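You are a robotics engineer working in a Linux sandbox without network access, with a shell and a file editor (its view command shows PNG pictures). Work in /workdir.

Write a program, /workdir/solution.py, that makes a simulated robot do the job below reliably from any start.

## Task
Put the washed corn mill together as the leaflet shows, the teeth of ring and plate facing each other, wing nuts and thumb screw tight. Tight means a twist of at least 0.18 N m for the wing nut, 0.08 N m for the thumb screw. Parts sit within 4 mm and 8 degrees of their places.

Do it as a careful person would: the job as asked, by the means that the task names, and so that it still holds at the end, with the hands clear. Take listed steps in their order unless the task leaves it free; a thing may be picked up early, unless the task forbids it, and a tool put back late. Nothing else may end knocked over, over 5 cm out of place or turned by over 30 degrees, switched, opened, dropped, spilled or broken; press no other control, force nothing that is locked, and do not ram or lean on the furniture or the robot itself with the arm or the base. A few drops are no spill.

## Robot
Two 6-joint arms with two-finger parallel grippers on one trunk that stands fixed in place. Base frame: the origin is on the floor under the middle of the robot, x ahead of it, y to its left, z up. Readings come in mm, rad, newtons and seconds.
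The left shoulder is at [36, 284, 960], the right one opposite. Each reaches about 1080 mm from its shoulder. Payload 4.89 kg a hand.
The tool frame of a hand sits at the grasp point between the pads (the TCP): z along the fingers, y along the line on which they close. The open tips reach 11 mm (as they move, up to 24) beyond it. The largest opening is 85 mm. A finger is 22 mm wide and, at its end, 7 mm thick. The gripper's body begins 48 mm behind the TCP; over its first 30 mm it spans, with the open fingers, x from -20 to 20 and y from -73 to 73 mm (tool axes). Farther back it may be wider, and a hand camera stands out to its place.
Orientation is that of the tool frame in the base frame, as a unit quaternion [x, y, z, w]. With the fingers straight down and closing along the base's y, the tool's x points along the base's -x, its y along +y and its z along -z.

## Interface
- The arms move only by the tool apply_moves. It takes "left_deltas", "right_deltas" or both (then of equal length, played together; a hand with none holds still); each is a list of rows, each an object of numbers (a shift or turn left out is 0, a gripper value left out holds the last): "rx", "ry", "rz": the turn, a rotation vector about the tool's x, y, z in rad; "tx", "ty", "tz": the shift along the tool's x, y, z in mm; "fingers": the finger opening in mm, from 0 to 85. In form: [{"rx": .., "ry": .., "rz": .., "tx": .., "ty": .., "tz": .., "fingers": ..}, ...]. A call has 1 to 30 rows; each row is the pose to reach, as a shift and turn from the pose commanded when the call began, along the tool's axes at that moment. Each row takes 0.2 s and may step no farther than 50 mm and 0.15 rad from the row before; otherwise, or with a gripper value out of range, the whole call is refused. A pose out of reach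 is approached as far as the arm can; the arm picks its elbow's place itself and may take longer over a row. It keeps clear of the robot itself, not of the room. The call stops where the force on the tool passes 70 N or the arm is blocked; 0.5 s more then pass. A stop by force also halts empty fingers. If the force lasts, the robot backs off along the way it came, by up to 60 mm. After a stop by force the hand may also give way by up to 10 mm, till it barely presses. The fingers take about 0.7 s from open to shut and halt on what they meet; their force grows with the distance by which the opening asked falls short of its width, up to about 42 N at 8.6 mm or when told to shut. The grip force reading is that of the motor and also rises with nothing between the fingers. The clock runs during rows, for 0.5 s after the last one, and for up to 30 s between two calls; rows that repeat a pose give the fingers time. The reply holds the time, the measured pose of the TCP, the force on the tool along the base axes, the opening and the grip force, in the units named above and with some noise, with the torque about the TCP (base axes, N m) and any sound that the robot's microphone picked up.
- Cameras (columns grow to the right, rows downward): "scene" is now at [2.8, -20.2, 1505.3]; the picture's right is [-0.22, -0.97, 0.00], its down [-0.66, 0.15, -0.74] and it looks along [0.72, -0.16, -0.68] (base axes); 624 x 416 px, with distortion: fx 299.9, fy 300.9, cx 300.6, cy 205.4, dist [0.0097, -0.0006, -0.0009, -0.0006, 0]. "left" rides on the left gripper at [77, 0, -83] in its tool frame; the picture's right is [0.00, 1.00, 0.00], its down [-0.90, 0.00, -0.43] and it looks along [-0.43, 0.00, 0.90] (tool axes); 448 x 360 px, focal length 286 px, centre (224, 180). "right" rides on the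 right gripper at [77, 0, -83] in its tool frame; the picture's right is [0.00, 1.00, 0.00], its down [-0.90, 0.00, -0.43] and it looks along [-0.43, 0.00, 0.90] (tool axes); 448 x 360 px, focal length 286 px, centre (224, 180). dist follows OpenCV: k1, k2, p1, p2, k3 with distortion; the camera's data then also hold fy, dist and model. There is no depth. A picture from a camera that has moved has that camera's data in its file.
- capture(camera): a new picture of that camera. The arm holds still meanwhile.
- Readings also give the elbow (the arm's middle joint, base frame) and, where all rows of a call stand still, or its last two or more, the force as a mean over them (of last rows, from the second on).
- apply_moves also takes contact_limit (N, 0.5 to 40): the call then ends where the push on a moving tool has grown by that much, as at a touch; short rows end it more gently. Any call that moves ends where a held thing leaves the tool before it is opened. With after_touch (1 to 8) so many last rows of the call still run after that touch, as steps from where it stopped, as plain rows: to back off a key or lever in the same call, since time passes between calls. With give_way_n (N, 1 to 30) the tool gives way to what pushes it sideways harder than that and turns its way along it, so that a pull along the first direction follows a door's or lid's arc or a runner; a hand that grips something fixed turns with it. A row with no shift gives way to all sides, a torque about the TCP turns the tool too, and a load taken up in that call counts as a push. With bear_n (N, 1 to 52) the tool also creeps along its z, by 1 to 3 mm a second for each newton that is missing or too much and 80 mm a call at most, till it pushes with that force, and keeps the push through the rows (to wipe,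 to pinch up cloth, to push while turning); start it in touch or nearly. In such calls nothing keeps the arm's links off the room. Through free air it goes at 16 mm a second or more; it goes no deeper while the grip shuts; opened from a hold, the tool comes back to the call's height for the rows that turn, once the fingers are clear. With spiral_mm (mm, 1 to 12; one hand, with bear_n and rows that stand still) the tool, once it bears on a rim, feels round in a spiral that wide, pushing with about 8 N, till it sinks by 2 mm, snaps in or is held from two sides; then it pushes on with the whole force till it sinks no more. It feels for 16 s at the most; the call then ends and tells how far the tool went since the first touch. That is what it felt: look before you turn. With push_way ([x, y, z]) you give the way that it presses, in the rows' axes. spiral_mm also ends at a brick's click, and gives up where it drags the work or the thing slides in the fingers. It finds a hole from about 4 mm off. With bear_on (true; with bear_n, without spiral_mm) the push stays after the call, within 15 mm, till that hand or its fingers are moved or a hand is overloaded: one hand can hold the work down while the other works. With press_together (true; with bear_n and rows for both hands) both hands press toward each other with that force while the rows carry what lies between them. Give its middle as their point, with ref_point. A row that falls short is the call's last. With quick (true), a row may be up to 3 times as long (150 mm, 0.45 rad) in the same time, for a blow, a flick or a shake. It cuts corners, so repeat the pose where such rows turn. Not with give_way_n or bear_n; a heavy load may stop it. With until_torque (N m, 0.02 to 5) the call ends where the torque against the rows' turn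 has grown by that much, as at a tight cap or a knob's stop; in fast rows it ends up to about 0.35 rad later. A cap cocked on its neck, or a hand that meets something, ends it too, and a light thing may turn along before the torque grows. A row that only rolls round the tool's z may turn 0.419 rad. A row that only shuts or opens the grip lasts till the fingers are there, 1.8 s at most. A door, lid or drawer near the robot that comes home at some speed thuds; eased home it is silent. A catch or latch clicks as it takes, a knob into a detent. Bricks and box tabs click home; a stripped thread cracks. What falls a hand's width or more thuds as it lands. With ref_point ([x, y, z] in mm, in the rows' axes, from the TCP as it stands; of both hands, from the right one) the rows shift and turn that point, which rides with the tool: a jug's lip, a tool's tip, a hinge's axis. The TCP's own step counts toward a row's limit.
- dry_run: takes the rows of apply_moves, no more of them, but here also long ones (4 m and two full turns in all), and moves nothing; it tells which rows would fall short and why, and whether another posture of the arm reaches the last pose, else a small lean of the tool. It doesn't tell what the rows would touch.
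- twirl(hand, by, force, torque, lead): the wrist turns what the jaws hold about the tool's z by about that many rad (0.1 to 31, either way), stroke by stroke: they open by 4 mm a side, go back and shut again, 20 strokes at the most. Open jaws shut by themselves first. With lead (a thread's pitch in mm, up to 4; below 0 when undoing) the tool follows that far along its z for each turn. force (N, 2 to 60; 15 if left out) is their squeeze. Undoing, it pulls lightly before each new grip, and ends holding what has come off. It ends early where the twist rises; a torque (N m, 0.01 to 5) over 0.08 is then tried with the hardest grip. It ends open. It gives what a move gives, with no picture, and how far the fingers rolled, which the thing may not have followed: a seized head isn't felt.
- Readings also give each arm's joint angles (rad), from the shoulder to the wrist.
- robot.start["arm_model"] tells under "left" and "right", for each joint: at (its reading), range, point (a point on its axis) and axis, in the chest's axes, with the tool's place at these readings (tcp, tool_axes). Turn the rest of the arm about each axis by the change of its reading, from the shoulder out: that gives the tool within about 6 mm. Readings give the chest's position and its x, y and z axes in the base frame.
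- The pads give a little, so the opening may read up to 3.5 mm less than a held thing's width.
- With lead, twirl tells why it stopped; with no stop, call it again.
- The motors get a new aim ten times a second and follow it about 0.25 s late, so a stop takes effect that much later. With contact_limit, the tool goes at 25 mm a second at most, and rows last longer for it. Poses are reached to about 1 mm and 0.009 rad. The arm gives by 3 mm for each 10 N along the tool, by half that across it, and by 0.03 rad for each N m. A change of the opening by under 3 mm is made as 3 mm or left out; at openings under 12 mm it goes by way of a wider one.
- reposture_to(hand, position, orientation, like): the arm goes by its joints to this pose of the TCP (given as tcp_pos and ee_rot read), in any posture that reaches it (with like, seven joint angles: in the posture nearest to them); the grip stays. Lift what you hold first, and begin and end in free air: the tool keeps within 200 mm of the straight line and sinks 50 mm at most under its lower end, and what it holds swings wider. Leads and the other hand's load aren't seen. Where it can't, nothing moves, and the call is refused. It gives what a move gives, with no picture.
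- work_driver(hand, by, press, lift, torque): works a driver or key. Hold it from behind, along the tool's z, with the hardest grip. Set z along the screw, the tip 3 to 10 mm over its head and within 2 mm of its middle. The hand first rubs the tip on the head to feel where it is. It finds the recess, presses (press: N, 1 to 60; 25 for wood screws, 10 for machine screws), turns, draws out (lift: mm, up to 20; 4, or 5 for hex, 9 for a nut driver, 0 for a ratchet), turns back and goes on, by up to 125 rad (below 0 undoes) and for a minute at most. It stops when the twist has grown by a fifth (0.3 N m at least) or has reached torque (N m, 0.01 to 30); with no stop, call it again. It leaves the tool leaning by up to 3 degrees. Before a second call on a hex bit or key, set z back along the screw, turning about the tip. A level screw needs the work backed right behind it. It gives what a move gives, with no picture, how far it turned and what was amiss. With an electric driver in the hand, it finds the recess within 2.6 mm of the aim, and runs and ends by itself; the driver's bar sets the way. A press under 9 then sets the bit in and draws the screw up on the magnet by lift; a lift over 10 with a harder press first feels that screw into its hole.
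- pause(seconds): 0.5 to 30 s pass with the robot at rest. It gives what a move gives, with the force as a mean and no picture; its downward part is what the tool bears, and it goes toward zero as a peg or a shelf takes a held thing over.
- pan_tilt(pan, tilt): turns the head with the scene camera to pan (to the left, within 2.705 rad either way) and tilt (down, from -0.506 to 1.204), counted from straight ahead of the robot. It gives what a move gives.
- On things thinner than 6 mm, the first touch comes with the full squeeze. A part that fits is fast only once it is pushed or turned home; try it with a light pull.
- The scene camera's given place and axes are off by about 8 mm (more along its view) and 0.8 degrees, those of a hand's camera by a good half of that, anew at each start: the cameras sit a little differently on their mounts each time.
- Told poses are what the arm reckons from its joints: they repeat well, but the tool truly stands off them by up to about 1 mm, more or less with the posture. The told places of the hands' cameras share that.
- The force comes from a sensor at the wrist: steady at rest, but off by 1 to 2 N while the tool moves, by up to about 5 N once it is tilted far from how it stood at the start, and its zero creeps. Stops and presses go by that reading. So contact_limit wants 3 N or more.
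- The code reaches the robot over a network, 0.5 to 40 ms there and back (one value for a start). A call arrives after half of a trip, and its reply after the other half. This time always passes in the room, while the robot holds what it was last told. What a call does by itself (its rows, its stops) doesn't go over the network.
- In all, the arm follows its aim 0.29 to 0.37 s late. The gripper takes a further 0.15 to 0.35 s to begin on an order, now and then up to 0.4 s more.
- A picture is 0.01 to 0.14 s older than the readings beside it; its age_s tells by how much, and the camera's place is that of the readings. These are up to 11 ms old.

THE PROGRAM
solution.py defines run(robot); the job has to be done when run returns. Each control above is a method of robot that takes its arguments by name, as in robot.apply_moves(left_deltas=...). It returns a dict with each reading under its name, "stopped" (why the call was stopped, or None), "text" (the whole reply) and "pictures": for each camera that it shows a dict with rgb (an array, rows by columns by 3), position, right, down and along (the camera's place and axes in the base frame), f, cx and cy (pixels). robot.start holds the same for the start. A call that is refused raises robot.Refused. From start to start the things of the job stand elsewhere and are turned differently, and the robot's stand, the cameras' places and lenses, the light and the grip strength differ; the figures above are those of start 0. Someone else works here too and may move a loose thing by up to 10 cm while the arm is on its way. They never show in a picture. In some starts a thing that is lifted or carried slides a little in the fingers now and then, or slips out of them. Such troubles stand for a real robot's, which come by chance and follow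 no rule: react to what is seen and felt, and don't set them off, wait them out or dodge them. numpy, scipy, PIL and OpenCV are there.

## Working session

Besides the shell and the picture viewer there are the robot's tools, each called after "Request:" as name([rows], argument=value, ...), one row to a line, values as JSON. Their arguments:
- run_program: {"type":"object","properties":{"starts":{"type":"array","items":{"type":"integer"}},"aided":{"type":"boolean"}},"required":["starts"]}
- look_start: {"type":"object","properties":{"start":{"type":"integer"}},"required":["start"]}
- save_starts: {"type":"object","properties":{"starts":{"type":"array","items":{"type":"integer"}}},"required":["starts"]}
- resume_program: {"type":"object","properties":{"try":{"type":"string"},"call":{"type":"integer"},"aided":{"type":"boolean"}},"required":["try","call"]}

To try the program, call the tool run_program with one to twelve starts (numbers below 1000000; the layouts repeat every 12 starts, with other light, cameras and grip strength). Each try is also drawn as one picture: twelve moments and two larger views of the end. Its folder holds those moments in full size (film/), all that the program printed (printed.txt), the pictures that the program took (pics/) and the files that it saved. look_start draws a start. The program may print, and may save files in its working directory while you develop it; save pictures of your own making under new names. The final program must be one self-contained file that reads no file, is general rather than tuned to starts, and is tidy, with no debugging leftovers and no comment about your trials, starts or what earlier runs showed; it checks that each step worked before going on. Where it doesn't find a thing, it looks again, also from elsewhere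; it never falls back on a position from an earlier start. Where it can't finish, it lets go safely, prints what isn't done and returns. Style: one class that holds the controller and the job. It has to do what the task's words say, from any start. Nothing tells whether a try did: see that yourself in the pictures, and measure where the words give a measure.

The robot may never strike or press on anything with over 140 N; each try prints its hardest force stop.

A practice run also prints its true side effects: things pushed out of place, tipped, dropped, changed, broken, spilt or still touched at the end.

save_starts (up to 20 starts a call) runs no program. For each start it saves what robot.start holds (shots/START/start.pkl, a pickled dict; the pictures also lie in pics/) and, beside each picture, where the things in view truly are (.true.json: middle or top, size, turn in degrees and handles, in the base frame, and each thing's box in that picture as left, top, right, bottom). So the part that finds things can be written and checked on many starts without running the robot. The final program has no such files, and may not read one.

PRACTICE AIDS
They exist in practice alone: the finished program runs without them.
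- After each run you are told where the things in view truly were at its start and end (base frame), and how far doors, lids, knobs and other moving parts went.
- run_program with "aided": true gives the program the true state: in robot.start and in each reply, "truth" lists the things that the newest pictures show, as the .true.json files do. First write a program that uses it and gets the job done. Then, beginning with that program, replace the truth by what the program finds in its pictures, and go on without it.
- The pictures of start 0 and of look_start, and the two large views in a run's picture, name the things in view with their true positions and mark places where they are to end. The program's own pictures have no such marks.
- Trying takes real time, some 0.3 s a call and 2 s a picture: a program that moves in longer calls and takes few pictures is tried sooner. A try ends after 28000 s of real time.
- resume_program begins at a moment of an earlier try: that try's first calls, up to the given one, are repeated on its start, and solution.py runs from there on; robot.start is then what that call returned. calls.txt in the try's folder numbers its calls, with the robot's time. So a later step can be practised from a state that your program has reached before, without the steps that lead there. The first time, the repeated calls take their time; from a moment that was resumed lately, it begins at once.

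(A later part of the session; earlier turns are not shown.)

```bash
cd /workdir && cat src/a_*.py src/b_*.py
```

```text
"""Puts the corn mill together with two arms, the head camera and the two hand cameras.

Lengths are in mm, angles in rad, and poses are 4 x 4 matrices in the robot's base frame unless
their name says otherwise. The bench frame has its origin on the table top under the face of the
mill's flange: x points to the back of the table, y along the barrel toward its mouth, z up.
"""
import itertools
from functools import partial
from types import SimpleNamespace

import cv2
import numpy as np
from scipy.spatial import ConvexHull, cKDTree
from scipy.spatial.transform import Rotation

X, Y, Z = np.eye(3)
HANDS = ("left", "right")
DEG = np.pi / 180
BOX_CORNERS = np.array(list(itertools.product((0, 1), repeat=3)))


# ---------------------------------------------------------------------------------------- poses

def unit(v):
    v = np.asarray(v, float)
    return v / np.maximum(np.linalg.norm(v, axis=-1, keepdims=True), 1e-12)


def norm(v):
    return np.linalg.norm(v, axis=-1)


def pose(axes=None, origin=(0, 0, 0)):
    matrix = np.eye(4)
    if axes is not None:
        matrix[:3, :3] = axes
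    matrix[:3, 3] = origin
    return matrix


def shift(vector):
    return pose(None, vector)


def turn(rotation_vector, about=(0, 0, 0)):
    axes = cv2.Rodrigues(np.asarray(rotation_vector, float))[0]
    return pose(axes, about - axes @ about)


def spin(axis, angle):
    c, s = np.cos(angle), np.sin(angle)
    return np.array((((1, 0, 0), (0, c, -s), (0, s, c)), ((c, 0, s), (0, 1, 0), (-s, 0, c)),
                     ((c, -s, 0), (s, c, 0), (0, 0, 1)))[axis])


def inverse(matrix):
    return pose(matrix[:3, :3].T, -matrix[:3, :3].T @ matrix[:3, 3])


def apply(matrix, points):
    return np.asarray(points) @ matrix[:3, :3].T + matrix[:3, 3]


def turn_of(matrix):
    return Rotation.from_matrix(matrix[:3, :3]).as_rotvec()


def small_move(six):
    """The pose for a shift (first three numbers) and a rotation vector (last three)."""
    return shift(six[:3]) @ turn(six[3:])


def six_of(matrix):
    return np.r_[matrix[:3, 3], turn_of(matrix)]


def apart(a, b):
    return norm(a[:3, 3] - b[:3, 3])


def frame(z, y, origin=(0, 0, 0)):
    """The pose with the given z axis whose y axis is as near as can be to the given one."""
    z = unit(z)
    x = unit(np.cross(y, z))
    return pose(np.c_[x, np.cross(z, x), z], origin)


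def angle_between(a, b):
    return float(np.arccos(np.clip(unit(a) @ unit(b), -1, 1)))


def swing(a, b):
    """The rotation vector of the shortest turn that takes direction a to direction b."""
    axis = np.cross(a, b)
    if norm(axis) < 1e-9:
        axis = np.cross(a, X if abs(unit(a)[0]) < 0.9 else Y)
    return unit(axis) * angle_between(a, b)


def direction(azimuth, lean):
    """The unit vector that leans from straight up toward an azimuth."""
    return np.array([np.sin(lean) * np.cos(azimuth), np.sin(lean) * np.sin(azimuth), np.cos(lean)])


def wrap(angle, period=2 * np.pi):
    return (angle + period / 2) % period - period / 2


def corners_of(low, high):
    return (low[:, None] + (high - low)[:, None] * BOX_CORNERS).reshape(-1, 3)


def box_distance(points, low, high):
    """Signed distances of points from boxes that are square to the axes; arrays broadcast."""
    beyond = np.maximum(low - points, points - high)
    return norm(np.maximum(beyond, 0)) + np.minimum(beyond.max(axis=-1), 0)


# --------------------------------------------------------------------------------------- solids

def hull(points, paint, crease=50 * DEG):
    """A convex piece: its corners, face planes, triangles, and edges with their two normals."""
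    points = np.asarray(points, float)
    shape = ConvexHull(points)
    normals = shape.equations[:, :3]
    face, corner = np.nonzero(shape.neighbors > np.arange(len(normals))[:, None])
    other = shape.neighbors[face, corner]
    bend = np.einsum("ij,ij->i", normals[face], normals[other])
    edges = np.stack([points[shape.simplices[face, (corner + 1) % 3]],
                      points[shape.simplices[face, (corner + 2) % 3]],
                      normals[face], normals[other]], axis=1)
    real = bend < 0.99999
    distinct = np.unique(shape.equations.round(4), axis=0, return_index=True)[1]
    return SimpleNamespace(corners=points[shape.vertices], planes=shape.equations[distinct],
                           triangles=points[shape.simplices], edges=edges[real],
                           sharp=bend[real] < np.cos(crease), paint=paint, bore=None)


def block(xs, ys, zs, paint, bevel=0.0):
    corners = np.array(list(itertools.product(xs, ys, zs)), float)
    if not bevel:
        return hull(corners, paint)
    inward = bevel * np.sign(corners.mean(axis=0) - corners)
    return hull(np.vstack([corners + inward * (1 - axis) for axis in (X, Y, Z)]), paint)


def slab(axis, span, outline, paint):
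    """A convex outline, given in the two other coordinates, drawn out along axis 0, 1 or 2."""
    return hull([np.insert(np.array(p, float), axis, end) for p in outline for end in span], paint)


def rod(axis, stations, widths, paint, at=(0, 0), bore=None, floor=0.0):
    """A round piece along axis 0, 1 or 2, with a diameter (and bore) at each of its stations."""
    def circles(places, diameters):
        count = 4 * int(np.ceil(np.sqrt(np.max(diameters)) * 1.3))
        angles = np.arange(count) * 2 * np.pi / count
        circle = np.c_[np.cos(angles), np.sin(angles)] / 2
        return np.vstack([np.insert(circle * width + at, axis, place, axis=1)
                          for place, width in zip(places, np.broadcast_to(diameters, len(places)))])

    piece = hull(circles(stations, widths), paint)
    if bore is not None:
        piece.bore = hull(circles((stations[0] + floor, *stations[1:]), bore), paint)
    return piece


def depth_in(piece, points):
    """How deep points lie in a piece's material; below zero outside of it."""
    depth = -(points @ piece.planes[:, :3].T + piece.planes[:, 3]).max(axis=1)
    return np.minimum(depth, -depth_in(piece.bore, points)) if piece.bore else depth


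def thin_out(points, spacing):
    return points[np.unique(np.floor(points / spacing), axis=0, return_index=True)[1]]


def skin_of(piece, spacing):
    """Points spread over a piece's surface."""
    points = []
    for a, b, c in np.vstack([piece.triangles] + ([piece.bore.triangles] if piece.bore else [])):
        a, b, c = min(((a, b, c), (b, c, a), (c, a, b)), key=lambda t: norm(t[1] - t[2]))
        along = np.linspace(0, 1, int(max(norm(b - a), norm(c - a)) / spacing) + 2)[:, None, None]
        across = np.linspace(b, c, int(norm(c - b) / spacing) + 2)
        points.append((a + along * (across - a)).reshape(-1, 3))
    points = np.vstack(points)
    if piece.bore:
        probes = 0.3 * np.array(list(itertools.product((-1, 1), repeat=3)))
        points = points[np.any([depth_in(piece, points + p) > 0 for p in probes], axis=0)]
    return points


def solid(pieces, spacing=1.5):
    """A thing made of convex pieces, with points along its edges. A piece without paint only
    takes up room."""
    edges = np.vstack([p.edges for p in pieces if p.paint]
                      + [p.bore.edges[p.bore.sharp] for p in pieces if p.bore])
    sharp = np.concatenate([p.sharp for p in pieces if p.paint])
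    rim = np.arange(len(edges)) >= len(sharp)
    sharp = np.r_[sharp, np.ones(rim.sum(), bool)]
    lengths = norm(edges[:, 1] - edges[:, 0])
    counts = np.maximum(1, np.round(lengths / spacing)).astype(int)
    index = np.repeat(np.arange(len(edges)), counts)
    share = np.concatenate([(np.arange(n) + 0.5) / n for n in counts])[:, None]
    points = edges[index, 0] * (1 - share) + edges[index, 1] * share
    outside = np.all([depth_in(p, points) < 0.05 for p in pieces], axis=0)
    index, points = index[outside], points[outside]
    corners = np.vstack([p.corners for p in pieces])
    middle = (corners.min(axis=0) + corners.max(axis=0)) / 2
    for piece in pieces:
        piece.middle = (piece.corners.min(axis=0) + piece.corners.max(axis=0)) / 2
        piece.radius = norm(piece.corners - piece.middle).max()
    return SimpleNamespace(
        pieces=pieces, points=points, tangents=unit(edges[index, 1] - edges[index, 0]),
        normals=edges[index, 2:], sharp=sharp[index], rim=rim[index],
        lengths=(lengths / counts)[index], corners=corners[ConvexHull(corners).vertices],
        middle=middle, radius=norm(corners - middle).max(), spacing=spacing, skin=None)


def skin(shape):
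    if shape.skin is None:
        shape.skin = thin_out(np.vstack([skin_of(p, shape.spacing) for p in shape.pieces]),
                              shape.spacing)
    return shape.skin


def crossing(piece, eye, rays):
    """Where rays from an eye enter and leave a convex piece, in multiples of their lengths."""
    height = (piece.planes[:, :3] @ eye + piece.planes[:, 3])[:, None]
    slope = piece.planes[:, :3] @ rays.T
    slope[np.abs(slope) < 1e-9] = 1e-9
    where = -height / slope
    return np.where(slope < 0, where, 0).max(axis=0), np.where(slope > 0, where, 1e9).min(axis=0)


def first_hit(shape, eye, rays, graze=0.0):
    """For unit rays: the distance to the solid (inf for a miss) and the piece that is met."""
    nearest, met = np.full(len(rays), np.inf), np.full(len(rays), -1)
    for number, piece in enumerate(shape.pieces):
        toward = piece.middle - eye
        near = np.nonzero(toward @ toward - (rays @ toward) ** 2 < piece.radius ** 2)[0]
        if not len(near):
            continue
        enter, leave = crossing(piece, eye, rays[near])
        if piece.bore:
            first, last = crossing(piece.bore, eye, rays[near])
            enter = np.where((first < enter + 0.01) & (last > enter), last, enter)
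        hit = (leave > enter + graze + 0.02) & (enter < nearest[near])
        nearest[near[hit]], met[near[hit]] = enter[hit], number
    return nearest, met


def hidden_by(shape, eye, points):
    sight = points - eye
    return first_hit(shape, eye, unit(sight), graze=0.3)[0] < norm(sight) - 0.6


# ------------------------------------------------------------------------- the mill and its parts

TABLE_TOP = 740.0
AXIS = 149.8  # the height of the barrel's axis
STUD_X, STUD_Y, STUD_FOOT, STUD_TOP = 52.2, 58.6, AXIS - 24.4, AXIS - 3.3
THROAT_Y, THROAT_TOP = -45.1, AXIS + 41.4
RACK_X, RACK_TOP, BOARD_TOP = -205.1, 7.6, 10.3
LEAFLET_LEAN = 0.47
WORK_AREA = np.array([(-290, -540), (170, 390)])
SCAN_POINTS = np.array([(-180, -90, 0), (-180, -270, 0), (-180, -450, 0), (50, -430, 0), (50, -220, 0),
                        (-180, 90, 0), (-180, 270, 0), (50, 300, 0), (50, 130, 0)], float)
FLOORS = (((RACK_X - 32.7, RACK_X + 32.7), (-348.3, 270.9), (0, RACK_TOP)),  # rack
          ((-64.9, 64.9), (-119.7, 85.7), (0, BOARD_TOP)),                   # mill's board
          ((20.2, 69), (-314.6, -255.2), (0, 7.6)))                          # foot of crank stand


def room_boxes(leaflet):
    """What stands round the mill's end of the table, as (pose, low, high) in the bench frame."""
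    level = pose()
    stairs = shift((0, -369, 577)) @ turn(0.574 * X)
    pump_leaflet = shift((141, 390, 0)) @ turn(LEAFLET_LEAN * Y)
    boxes = [(level, (-295, -548, -740), (520, 915, 0)),          # table
             (level, (-360, 950, -740), (600, 1500, 1200)),       # side wall
             (level, (-250, 535, 0), (40, 900, 175)),             # pump
             (level, (-215, 363, 0), (5, 540, 26)),               # tray and impeller
             (pump_leaflet, (0, -215, 0), (12, 215, 305)),
             (leaflet, (-10, -222, 0), (12, 222, 310)),
             (stairs, (-101, -1500, -3), (600, 1500, 400)),       # stringers
             (stairs, (-250, -1500, 105), (600, 1500, 1200))]     # treads and railing
    boxes += [(level, *np.transpose(spans)) for spans in FLOORS]
    return (np.array([inverse(b[0]) for b in boxes]), np.array([b[1] for b in boxes], float),
            np.array([b[2] for b in boxes], float))


def mill_body():
    on_axis = (0, AXIS)
    column = [((-89.6, 20), (-38.4, 20)), ((-73.7, 48.5), (-48.4, 48.5)),
              ((-70.1, 100), (-44.4, 100)), ((-76.3, 128.2), (-28.5, 128.2))]
    pieces = [rod(1, (-84, 7.1), 37, "steel", on_axis, bore=33),
              rod(1, (-90.5, -5.9), 45.8, "steel", on_axis, bore=35, floor=7),
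              rod(1, (-5.9, 0), 61.7, "steel", on_axis, bore=35),
              rod(1, (-105.1, -90), 27.6, "steel", on_axis, bore=14.7),
              rod(2, (AXIS + 12, THROAT_TOP), 42, "steel", (0, THROAT_Y), bore=31),
              block((-37.9, 37.9), (-98.1, -30.8), (9, 20), "steel", 1),
              block(*FLOORS[1], "pine"), rod(2, (BOARD_TOP, 14.3), 60, "pine", (0, 21), bore=51)]
    pieces += [slab(0, (-9, 9), low + high, "steel") for low, high in itertools.pairwise(column)]
    for s in (1, -1):
        pieces += [block((s * 44.1, s * 60.4), (-10, 70), (AXIS - 33.7, STUD_FOOT), "steel", 1),
                   block((s * 22, s * 60.4), (-13.4, -0.7), (AXIS - 33.7, AXIS - 6.5), "steel", 1),
                   rod(2, (STUD_FOOT, STUD_TOP), 5.4, "steel", (s * STUD_X, STUD_Y))]
    return solid(pieces, 2)


def stands():
    """The drying rack with its slots and cradles, and the stands for crank and hopper."""
    pieces = [block(*FLOORS[0], "pine"), block(*FLOORS[2], "pine"),
              rod(2, (RACK_TOP, 19), 15.4, "pine", (RACK_X, -325.6), bore=7),
              block((34.5, 54.7), (-273.5, -258.5), (7, 147), "pine"),
              rod(1, (-312.3, -273), 13.7, "pine", (44.6, 135.4)),
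              rod(2, (0, 20), 58, "pine", (-86, -319.5), bore=32)]
    pieces += [block((RACK_X - 16, RACK_X + 16), (y - 2.4, y + 2.4), (RACK_TOP, 21), "pine")
               for y in (28.3, 14.9, -37.2, -49.5)]
    chocks = (((15, 22.7), (18, 25), 13), ((15, 22.7), (-47, -40), 13), ((12, 18), (152, 203), 12),
              ((8, 14), (-105, -89), 11), ((9, 15), (-157, -145), 11))
    pieces += [block(RACK_X + s * np.array(xs), ys, (RACK_TOP, top), "pine")
               for xs, ys, top in chocks for s in (1, -1)]
    return solid(pieces, 2.5)


def grip(at, across, width, play=4.0, cost=0.0, rough=False):
    """A place to hold a part by; its middle may lie up to `play` beside that of the pads. A rough
    grip is good enough to move a part on the table, but not to seat it."""
    return SimpleNamespace(at=np.array(at, float), across=across, width=width, play=play, cost=cost,
                           rough=rough)


def slanting_grips(shape, angles):
    """Rough grips from corner to corner of a part that lies with its y axis upright."""
    for angle in angles:
        across = spin(1, angle * DEG) @ X
        along = shape.corners @ across
        ends = np.array([shape.corners[np.abs(along - end) < 0.3].mean(axis=0)
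                         for end in (along.min(), along.max())]) * (1, 0, 1)
        offset = norm(np.cross(ends[1] - ends[0], across)) / 2
        if offset < 9.5:
            yield grip(ends.mean(axis=0), across, np.ptp(along), 5 * (offset < 4), 5 + offset / 3, True)


def kind_of(name, pieces, rests, grips, round_=False, twins=(), spacing=1.5, teeth=0, handy=1, slants=()):
    """A kind of part. Rests are the directions in it that can point up while it lies still; the
    first `handy` ones are those to lay it down in. Twins are the half turns that leave it looking
    the same, teeth the side of z that has them."""
    shape = solid(pieces, spacing)
    cell = np.sqrt(shape.radius) / 3.2
    return SimpleNamespace(name=name, shape=shape, cell=cell, points=thin_out(skin(shape), 0.8 * cell),
                           coarse=thin_out(skin(shape), 1.6 * cell), grasps=None,
                           paint=pieces[0].paint, paints={p.paint for p in pieces} - {None},
                           rests=unit(rests), grips=grips + list(slanting_grips(shape, slants)),
                           round=round_, teeth=teeth, handy=handy,
                           twins=[pose()] + [turn(np.pi * axis) for axis in twins])


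def part_kinds():
    wing = [(6, 2.3), (17, 9.5), (17, 19), (15.5, 20.6), (8.4, 20.6), (6, 13)]
    yield kind_of("auger", [rod(2, (-97, -95.5, 95.5, 97), (11, 14, 14, 11), "steel"),
                         rod(2, (-30.5, 56.5), 19, "steel"), rod(2, (-24, 50), 25, None),
                         rod(2, (-21, -20), 31.6, None), rod(2, (46, 47), 31.6, None)],
               [X], [grip((0, 0, 76), X, 14, 0), grip((0, 0, -50), X, 14, 8, cost=2)], round_=True, spacing=2)
    yield kind_of("ring", [rod(2, (0, 6.6), 58, "iron", bore=39.6)], [X, Z, -Z],
               [grip((0, 0, 3.3), X, 58, 9.5)], round_=True, teeth=1)
    yield kind_of("plate", [rod(2, (0, 6.6), 58, "iron", bore=16.4),
                         rod(2, (6.6, 18.5), 24, "iron", bore=16.4)],
               [Z, X, (0.47, 0, -0.88), -Z, (1, 0, 0.3), (1, 0, -0.3)],
               [grip((0, 0, 3.3), X, 58, 8), grip((0, 0, 13), X, 24, 8)], round_=True, teeth=-1, handy=2)
    yield kind_of("collar", [rod(2, (-7.8, 7.8), 21.8, "brass", bore=15)], [X, Z],
               [grip((0, 0, 0), X, 21.8, 7), grip((0, 0, 0), Z, 15.6, cost=2)], round_=True, twins=[X], spacing=1,
               slants=(25, 50))
    yield kind_of("yoke", [block((-64.2, 64.2), (-10.8, 10.8), (0, 8.8), "steel"),
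                        block((-10.7, 10.7), (-8.7, 8.7), (6, 36.7), "steel", 1.3),
                        rod(1, (-12.3, 30.8), 7.2, "steel", (0, 24)),
                        rod(1, (8.7, 14.1), 15.7, "brass", (0, 24)),
                        rod(1, (30.8, 40), 21.3, "brass", (0, 24))]
               + [rod(2, (8, 8.81), 7.3, "steel", (s * STUD_X, 0)) for s in (1, -1)],
               [Z, (0, 1, 0.1), (0, -0.4, 0.9), (0, -0.6, -0.8), (0.46, 0, -0.89), (-0.46, 0, -0.89)],
               [grip((0, 0, 25), X, 21.4), grip((0, 35.4, 24), X, 21.3, cost=2)]
               + [grip((x, 0, 6), Y, 21.6, cost=abs(x) / 9) for x in (27, -27, 42, -42)])
    yield kind_of("wing nut", [rod(2, (0, 11.7), 15, "brass", bore=6.4)]
               + [slab(1, (-1.8, 1.8), [(s * x, z) for x, z in wing], "brass") for s in (1, -1)],
               [Y, Z, -Z, (0, 0.87, -0.5), (0.34, 0.93, 0.1), (-0.34, 0.93, 0.1)],
               [grip((0, 0, 14.3), X, 34, 8)], twins=[Z], spacing=1, slants=(20, 40, 55, 90, -55, -40, -20))
    yield kind_of("spacer", [rod(2, (-6.1, 6.1), 27.2, "nylon", bore=16.5)], [X, Z],
               [grip((0, 0, 0), X, 27.2, 8), grip((0, 0, 0), Z, 12.2, cost=2)], round_=True, twins=[X], spacing=1,
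               slants=(20, 40, 60))
    yield kind_of("crank", [rod(1, (-70.5, -52.3, -24.6, -3.7), (18.2, 25.4, 23.8, 15.8), "red",
                             (0, -100)),
                         rod(1, (-9.7, 9.7), 26, "steel", bore=16),
                         rod(2, (9, 23.9), 15.8, "steel", bore=8.3),
                         block((-6.4, 6.4), (-1, 7), (-100, -10), "steel", 1),
                         rod(1, (-3.7, 6.5), 20, "steel", (0, -100))],
               [Z, (1, 0, -0.03), (-1, 0, -0.03), (0, -1, -0.03)],
               [grip((0, 0, 0), spin(1, roll * DEG) @ X, 26) for roll in (0, 11, -11)])
    yield kind_of("thumb screw", [block((-11.7, 11.7), (-2.4, 2.4), (3.6, 19), "brass", 0.8),
                               rod(2, (0, 3.2), 12.4, "brass"), rod(2, (-9.4, 0), 5.3, "steel")],
               [(0, 0.97, -0.23), (0, 0.94, 0.34), (0.35, 0.92, -0.15), (-0.35, 0.92, -0.15), Z],
               [grip((0, 0, 10), X, 23.6, 9)], twins=[Z], spacing=1, slants=(30, 60, 80, -80, -60, -30))
    yield kind_of("hopper", [rod(2, (15, 61.4), (40, 97.8), "steel", bore=(23.8, 92)),
                          rod(2, (0, 15), 30, "steel", bore=23.8),
                          rod(2, (61.4, 76), 97.8, "steel", bore=92)],
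               [Z, -Z, (0.87, 0, 0.48)], [grip((46.8, 0, 69), X, 4.2)], round_=True, spacing=2)
    yield kind_of("lid", [rod(2, (7.7, 12.5), 99.8, "red"), rod(2, (0, 7.7), 88, "red"),
                       rod(2, (12.5, 20), 17.8, "red"),
                       rod(2, (20, 23, 33.6, 35.6), (17.8, 23.6, 23.6, 18.6), "red")],
               [Z, -Z, (0.5, 0, -0.87)], [grip((0, 0, 28.3), X, 23.6)], round_=True, spacing=2)
    yield kind_of("cup", [rod(2, (0, 35.2), (46.7, 60.4), "blue", bore=(42.8, 57), floor=3)],
               [Z, -Z, (0.98, 0, 0.19)], [grip((0, 0, 33), X, 60)], round_=True)


MILL, STANDS = mill_body(), stands()
KINDS = {part.name: part for part in part_kinds()}
SEARCH_ORDER = ("cup", "lid", "crank", "hopper", "ring", "yoke", "auger", "plate", "spacer",
                "wing nut", "thumb screw", "collar")
RING_IN_RACK = frame(Y, Z, (RACK_X - 1, 18.4, 36.6))
STANDS_HOLD = {"crank": shift((44.6, -299.4, 134.8)) @ turn(0.02 * X), "ring": RING_IN_RACK}


# A threaded part is started this deep. It is run down by fingers that stand `fork` apart, with
# their tips `low` over its base, and tightened to its twist (N m) with the tips `high` over it.
NUT_THREAD = SimpleNamespace(started=5.3, pitch=1.0, fork=22.0, low=9.0, high=14.0, twist=0.18)
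SCREW_THREAD = SimpleNamespace(started=2.7, pitch=1.0, fork=18.0, low=8.0, high=8.0, twist=0.08)


def leaflet_steps():
    """The parts in the leaflet's order. Each has its seat and the way out of it, in the frame of
    the bench or of the part that it sits on, and the length over which it is guided there."""
    def part(name, seat, out, guided, clear=0.0, on=None, thread=None):
        return SimpleNamespace(kind=KINDS[name], seat=seat, out=out, guided=guided, on=on,
                               clear=max(clear, guided) + 10, thread=thread,
                               pose=None, last_seen=None, fitted=False, tight=thread is None)

    def on_axis(y, sag=0.3):
        return frame(Y, Z, (0, y, AXIS - sag))

    crank = part("crank", shift((0, -127, AXIS - 0.3)), -Y, 33.2)
    hopper = part("hopper", shift((0, THROAT_Y, THROAT_TOP - 15)), Z, 15)
    return [part("auger", on_axis(-53.5), Y, 85, clear=158),
            part("ring", on_axis(0), Y, 7.1, clear=43.5),
            part("plate", on_axis(7.5, 0.9), Y, 36),
            part("collar", on_axis(33.8, 0.9), Y, 17.5),
            part("yoke", shift((0, STUD_Y, STUD_FOOT)), Z, 21.1),
            *[part("wing nut", shift((s * STUD_X, STUD_Y, STUD_FOOT + 8.8)), Z, 12.3, thread=NUT_THREAD)
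              for s in (1, -1)],
            part("spacer", on_axis(-111.2), -Y, 45.4),
            crank,
            part("thumb screw", shift(23.9 * Z), Z, 9.4, on=crank, thread=SCREW_THREAD),
            hopper,
            part("lid", shift(68.3 * Z), Z, 7.7, on=hopper),
            part("cup", shift((0, 21, BOARD_TOP)), Z, 4)]
```

```bash
cd /workdir && cat src/c_*.py
```

```text
# ------------------------------------------------------------------------------------------ arms
# Joint vectors hold the six joints that move. The left arm is the mirror image of the right one.

ARM_BASE = np.array([60.0, -420.0, 960.0])
UPPER_ARM, FOREARM, SIDE_STEP, WRIST_LINK, HAND_LENGTH = 425.0, 392.0, 134.0, 100.0, 242.0
JOINT_LOW = np.array([-2.0, -1.5, 0.16, -1.05, -2.85, -2.98])
JOINT_HIGH = np.array([2.0, 1.9, 2.7, 4.66, 2.85, 2.98])
JOINT_WEIGHT = np.array([1.5, 1.5, 1.0, 0.6, 0.6, 0.3])
STRAIGHT_WRIST = 0.22  # with the fifth joint nearer to zero, a tool pose leaves the posture open
FINGERS_DOWN = np.diag([-1.0, 1.0, -1.0])
MIRROR = {"right": np.eye(4), "left": np.diag([1.0, -1.0, 1.0, 1.0])}
CAMERA_MOUNT = frame((-0.4305, 0, 0.9026), (-0.9026, 0, -0.4305), (76.5, 0, -84.0))
OPEN = 85.0
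JOINT_LEVER = np.array([700.0, 600.0, 400.0, 280.0, 250.0, 100.0])
FOLDED = np.array([-0.7, -0.5, 2.1, 1.6, 1.57, 0.0])  # out of the head camera's sight
TRUNK = (np.array([(-150, -560, 0), (-150, -90, 0)]), np.array([(190, 560, 830), (90, 90, 1650)]))
TRAVEL_MARGIN = 14.0
TRAVEL_HEIGHT = TABLE_TOP + 90  # above every loose part, wherever it may have been put


def arm_chain(hand, joints):
    """The tool's pose, and the points that the arm's links run through."""
    swivel, lift, elbow, pitch, yaw, roll = joints
    at_elbow = UPPER_ARM * np.array([np.sin(lift), 0, np.cos(lift)])
    at_wrist = at_elbow + FOREARM * np.array([np.sin(lift + elbow), 0, np.cos(lift + elbow)])
    wrist = spin(1, lift + elbow - pitch)
    axes = wrist @ spin(0, np.pi / 2 - yaw) @ spin(2, -roll) @ FINGERS_DOWN
    last = at_wrist + SIDE_STEP * Y + WRIST_LINK * wrist[:, 0]
    points = [138 * Y, at_elbow + 138 * Y, at_elbow + 7 * Y, at_wrist + 7 * Y,
              at_wrist + SIDE_STEP * Y, last, last + 110 * axes[:, 2]]
    base = MIRROR[hand] @ pose(spin(2, swivel), ARM_BASE)
    return base @ pose(axes, last + HAND_LENGTH * axes[:, 2]) @ MIRROR[hand], apply(base, points)


def joints_for(hand, tool, side=1):
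    """The joints for a tool pose, with the wrist bent to one side (1 or -1), or None."""
    tool = MIRROR[hand] @ tool @ MIRROR[hand]
    wrist = tool[:3, 3] - HAND_LENGTH * tool[:3, 2] - ARM_BASE
    out = np.hypot(wrist[0], wrist[1])
    if out < SIDE_STEP + 20:
        return None
    swivel = np.arctan2(wrist[1], wrist[0]) - np.arcsin(SIDE_STEP / out)
    axes = spin(2, -swivel) @ tool[:3, :3] @ FINGERS_DOWN
    yaw = side * np.arccos(min(1.0, max(-1.0, -axes[1, 2])))
    slope = np.arctan2(side * axes[0, 2], side * axes[2, 2])
    ahead = np.sqrt(out ** 2 - SIDE_STEP ** 2) - WRIST_LINK * np.cos(slope)
    up = wrist[2] + WRIST_LINK * np.sin(slope)
    bend = (ahead ** 2 + up ** 2 - UPPER_ARM ** 2 - FOREARM ** 2) / (2 * UPPER_ARM * FOREARM)
    if abs(bend) > 1 or abs(yaw) < STRAIGHT_WRIST:
        return None
    elbow = np.arccos(bend)
    lift = np.arctan2(ahead, up) - np.arctan2(FOREARM * np.sin(elbow), UPPER_ARM + FOREARM * bend)
    rest = (spin(1, slope) @ spin(0, np.pi / 2 - yaw)).T @ axes
    joints = np.array([swivel, lift, elbow, wrap(lift + elbow - slope - 1.8) + 1.8, yaw,
                       -np.arctan2(rest[1, 0], rest[0, 0])])
    return joints if np.all((joints > JOINT_LOW) & (joints < JOINT_HIGH)) else None


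def arm_ball_table():
    """Balls that cover the arm: their middles as blends of the chain's points, and their radii."""
    links = ((0.125, 1, 8, 62), (0.33, 1, 3, 78), (0.06, 1, 16, 42),  # from, to, count, radius
             (-0.18, 1, 7, 43), (-0.18, 1, 6, 43), (-0.18, 0.95, 6, 43))
    knots = np.eye(7)
    balls = [((1 - share) * knots[link] + share * knots[link + 1], radius)
             for link, (*shares, radius) in enumerate(links) for share in np.linspace(*shares)]
    return np.array([b[0] for b in balls]), np.array([b[1] for b in balls], float)


ARM_BLEND, ARM_RADII = arm_ball_table()
LONG_LINKS = slice(0, 24)  # the balls of the upper arm and forearm, which the hand can fold onto


def arm_points(hand, joints):
    tool, chain = arm_chain(hand, joints)
    return np.vstack([ARM_BLEND @ chain, apply(tool, [-20 * Z])])


FOLDED_ARMS = {hand: arm_points(hand, FOLDED) for hand in HANDS}


def tip_reach(opening):
    """How far the finger tips stand beyond the TCP at an opening."""
    return np.sqrt(57.5 ** 2 - (opening / 2 - 5.6) ** 2) - 33.0


PADS = [0, 7]  # their numbers among the hand's boxes


def hand_boxes(narrow, wide):
    """Boxes (low and high corners, tool frame) round the hand between two openings."""
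    inner, outer = narrow / 2, wide / 2
    long, short = tip_reach(max(narrow, 11.0)), tip_reach(wide)
    finger = [((-11, inner, short - 38), (11, outer + 8, long)),
              ((-8, inner + 6, short - 38), (8, outer + 14, long - 17)),
              ((-19.5, inner + 1, short - 58), (19.5, outer + 20, long - 36)),
              ((-14, inner + 8, short - 60), (14, outer + 31, long - 42)),
              ((-19.5, max(inner - 14, 0), -95), (19.5, outer + 20, long - 53)),
              ((-14, 20, -80), (14, max(outer + 31, 48 + 0.6 * outer), long - 57)),
              ((-14, 20, -95), (14, max(outer + 31, 61 + 0.2 * outer), long - 72))]
    other = [((low[0], -high[1], low[2]), (high[0], -low[1], high[2])) for low, high in finger]
    body = [((-25, -43, -92), (25, 43, -62)), ((-29, -43, -145), (29, 43, -86)),
            ((-39, -30, -145), (39, 30, -86)), ((-53, -18, -121), (-30, 18, -78)),
            ((30, -20, -127), (101, 20, -74))]
    boxes = np.array(finger + other + body, float)
    return boxes[:, 0], boxes[:, 1]


def other(hand):
    return HANDS[hand == "left"]


def effort(start, goal):
    """A measure of the way between two postures; passing the straight wrist counts extra."""
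    return np.abs(goal - start) @ JOINT_WEIGHT + 1.5 * (start[4] * goal[4] < 0)


def strain(joints):
    """A cost for postures near the joints' ends, the stretched elbow or the straight wrist."""
    margins = np.r_[joints - JOINT_LOW, JOINT_HIGH - joints, abs(joints[4]) - STRAIGHT_WRIST]
    return 5 * np.maximum(0.3 - margins, 0).sum()


def legs(start, goal):
    """The postures of a joint move; through the straight wrist only the fifth joint turns."""
    if start[4] * goal[4] > 0:
        return [start, goal]
    before = start + (goal - start) * start[4] / (start[4] - goal[4])
    after = before.copy()
    after[4] = 0.3 * np.sign(goal[4])
    before[4] = -after[4]
    return [start, before, after, goal]


def sweep(hand, start, goal):
    """Tool poses, one for each row, along a straight line in joint space."""
    flips = start[4] * goal[4] < 0
    for count in itertools.count(7 if flips else 1, 2 if flips else 1):
        tools = [arm_chain(hand, joints)[0] for joints in np.linspace(start, goal, count + 1)]
        steps = np.array([six_of(inverse(a) @ b) for a, b in itertools.pairwise(tools)])
        if (norm(steps[:, :3]).max() < 44 and norm(steps[:, 3:]).max() < 0.135
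                and np.abs(goal - start).max() / count < 0.2):
            return tools[1:]


def line(start, goal, step, turn_step=0.13):
    """Tool poses, one for each row, along a straight line."""
    six = six_of(inverse(start) @ goal)
    count = int(max(norm(six[:3]) / step, norm(six[3:]) / turn_step)) + 1
    return [start @ small_move(six * share) for share in np.arange(1, count + 1) / count]


def polyline(waypoints, step):
    return [tool for start, goal in itertools.pairwise(waypoints) for tool in line(start, goal, step)]


def finger_poses(opening):
    """The two fingers in the tool frame; a finger's origin is at the tip of its gripping face."""
    tip = shift((0, opening / 2, tip_reach(opening)))
    return tip, turn(np.pi * Z) @ tip


FINGER = solid([block((-11.4, 11.4), (-0.3, 7), (-38, 0.4), "black"),
                slab(0, (-7.5, 7.5), [(6, -2), (9, -2), (14, -20), (16, -45), (6, -45)], "black"),
                slab(0, (-20, 20), [(1, -39), (18, -36), (60, -62), (60, -90), (-8, -90)], "black")])


# ---------------------------------------------------------------------------------------- grasps

ROOM_TO_OPEN = 10.0  # the fingers come and go this much wider than the part
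OVER_THE_WINGS = 18.0  # the lift that takes the finger tips off a nut or screw
PLAY = 38 * DEG  # how far loose fingers turn before they take the wings along
STROKE = np.pi + PLAY
PECKS = [np.zeros(2)] + sorted(1.2 * np.array(list(itertools.product(range(-4, 5), range(-2, 3)))),
                               key=lambda offset: norm(offset / (1.6, 1)))[:25]
SLIDES = [shift((x, 0, z)) @ turn(tip * Y, 15 * Z) for x, z, tip in
          itertools.product((-6, 0, 6), (-5, 0, 5), (-0.25, 0, 0.25))]


def gap_to(boxes, points):
    """The least distance between the hand's boxes and points in the tool frame."""
    return box_distance(points[:, None], *boxes).min()


def grasps_of(kind):
    """The ways to hold a part: its pose in the tool frame, with what goes with that."""
    grasps = []
    for place in kind.grips:
        square = frame(np.cross(place.across, Y if abs(place.across[1]) < 0.9 else X),
                       place.across, place.at)
        for flip, roll, aside, depth in itertools.product(
                (0,) if kind.round and not place.at[0] else (0, np.pi), np.arange(0, 360, 5) * DEG,
                np.unique(place.play * np.array([-1, -0.6, 0, 0.6, 1])), (2.5, 4.5, 7, 11)):
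            tool = (square @ turn(roll * Y) @ turn(flip * Z)
                    @ shift((aside, 0, depth - tip_reach(place.width))))
            grasps.append(SimpleNamespace(held=inverse(tool), tool=tool, grip=place, sound=None,
                                          cost=place.cost + (aside / 8) ** 2 + 10 / depth))
    return grasps


def is_sound(kind, grasp):
    """Whether only the pads touch the part in a grasp."""
    if grasp.sound is None:
        width = grasp.grip.width
        gaps = box_distance(apply(grasp.held, kind.coarse)[:, None],
                            *hand_boxes(width, width + ROOM_TO_OPEN)).min(axis=0)
        grasp.sound = bool(gaps[PADS].min() > -0.7 and np.delete(gaps, PADS).min() > 1.5)
    return grasp.sound


def lies_low(kind, where):
    """Whether a part lies so flat that the finger tips have to go right down to the table."""
    return kind.name in ("wing nut", "thumb screw") and abs(where[2, 1]) > 0.7


def alike(kind, where, any_turn=False):
    """The poses that are as good as a given one."""
    if kind.round and abs(where[2, 2]) < 0.999:
        where = frame(where[:3, 2], Z, where[:3, 3])
    angles = np.arange(24) * 15 * DEG if kind.round or any_turn else [0]
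    twins = kind.twins[:1] if any_turn else kind.twins
    return [where @ twin @ turn(angle * Z) for twin in twins for angle in angles]


def nearest_alike(part, goal, where):
    """Of the poses that are as good as the goal, the one that is least turned from a given one."""
    goal = max((goal @ twin for twin in part.kind.twins), key=lambda option: option[:3, 2] @ where[:3, 2])
    if part.kind.round or part.thread:
        return pose((turn(swing(where[:3, 2], goal[:3, 2])) @ where)[:3, :3], goal[:3, 3])
    return goal


def site_for(kind, poses, out, most_lean=100 * DEG):
    """A place where a part is taken or put, in one of several poses, and the shift that frees it.

    For each hand, grasp, wrist side and pose, `costs` holds a lower bound of the visit's cost.
    """
    if kind.grasps is None:
        kind.grasps = grasps_of(kind)
    tools = np.array(poses) @ np.array([grasp.tool for grasp in kind.grasps])[:, None]
    lean = np.arccos(np.clip(-tools[..., 2, 2], -1, 1))
    corners = {place.width: corners_of(*hand_boxes(place.width, place.width + ROOM_TO_OPEN))
               for place in kind.grips}
    lowest = np.array([(row[:, 2, :3] @ corners[grasp.grip.width].T).min(axis=1) + row[:, 2, 3]
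                       for grasp, row in zip(kind.grasps, tools)])
    cost = np.where((lowest > TABLE_TOP - 1) & (lean < most_lean), 1.5 * lean ** 2, np.inf)
    costs = np.tile(np.stack([cost, cost + 0.7], axis=1), (2, 1, 1, 1))
    return SimpleNamespace(kind=kind, poses=poses, tools=tools, out=out, costs=costs, checks={},
                           visits={}, clearances={})
```

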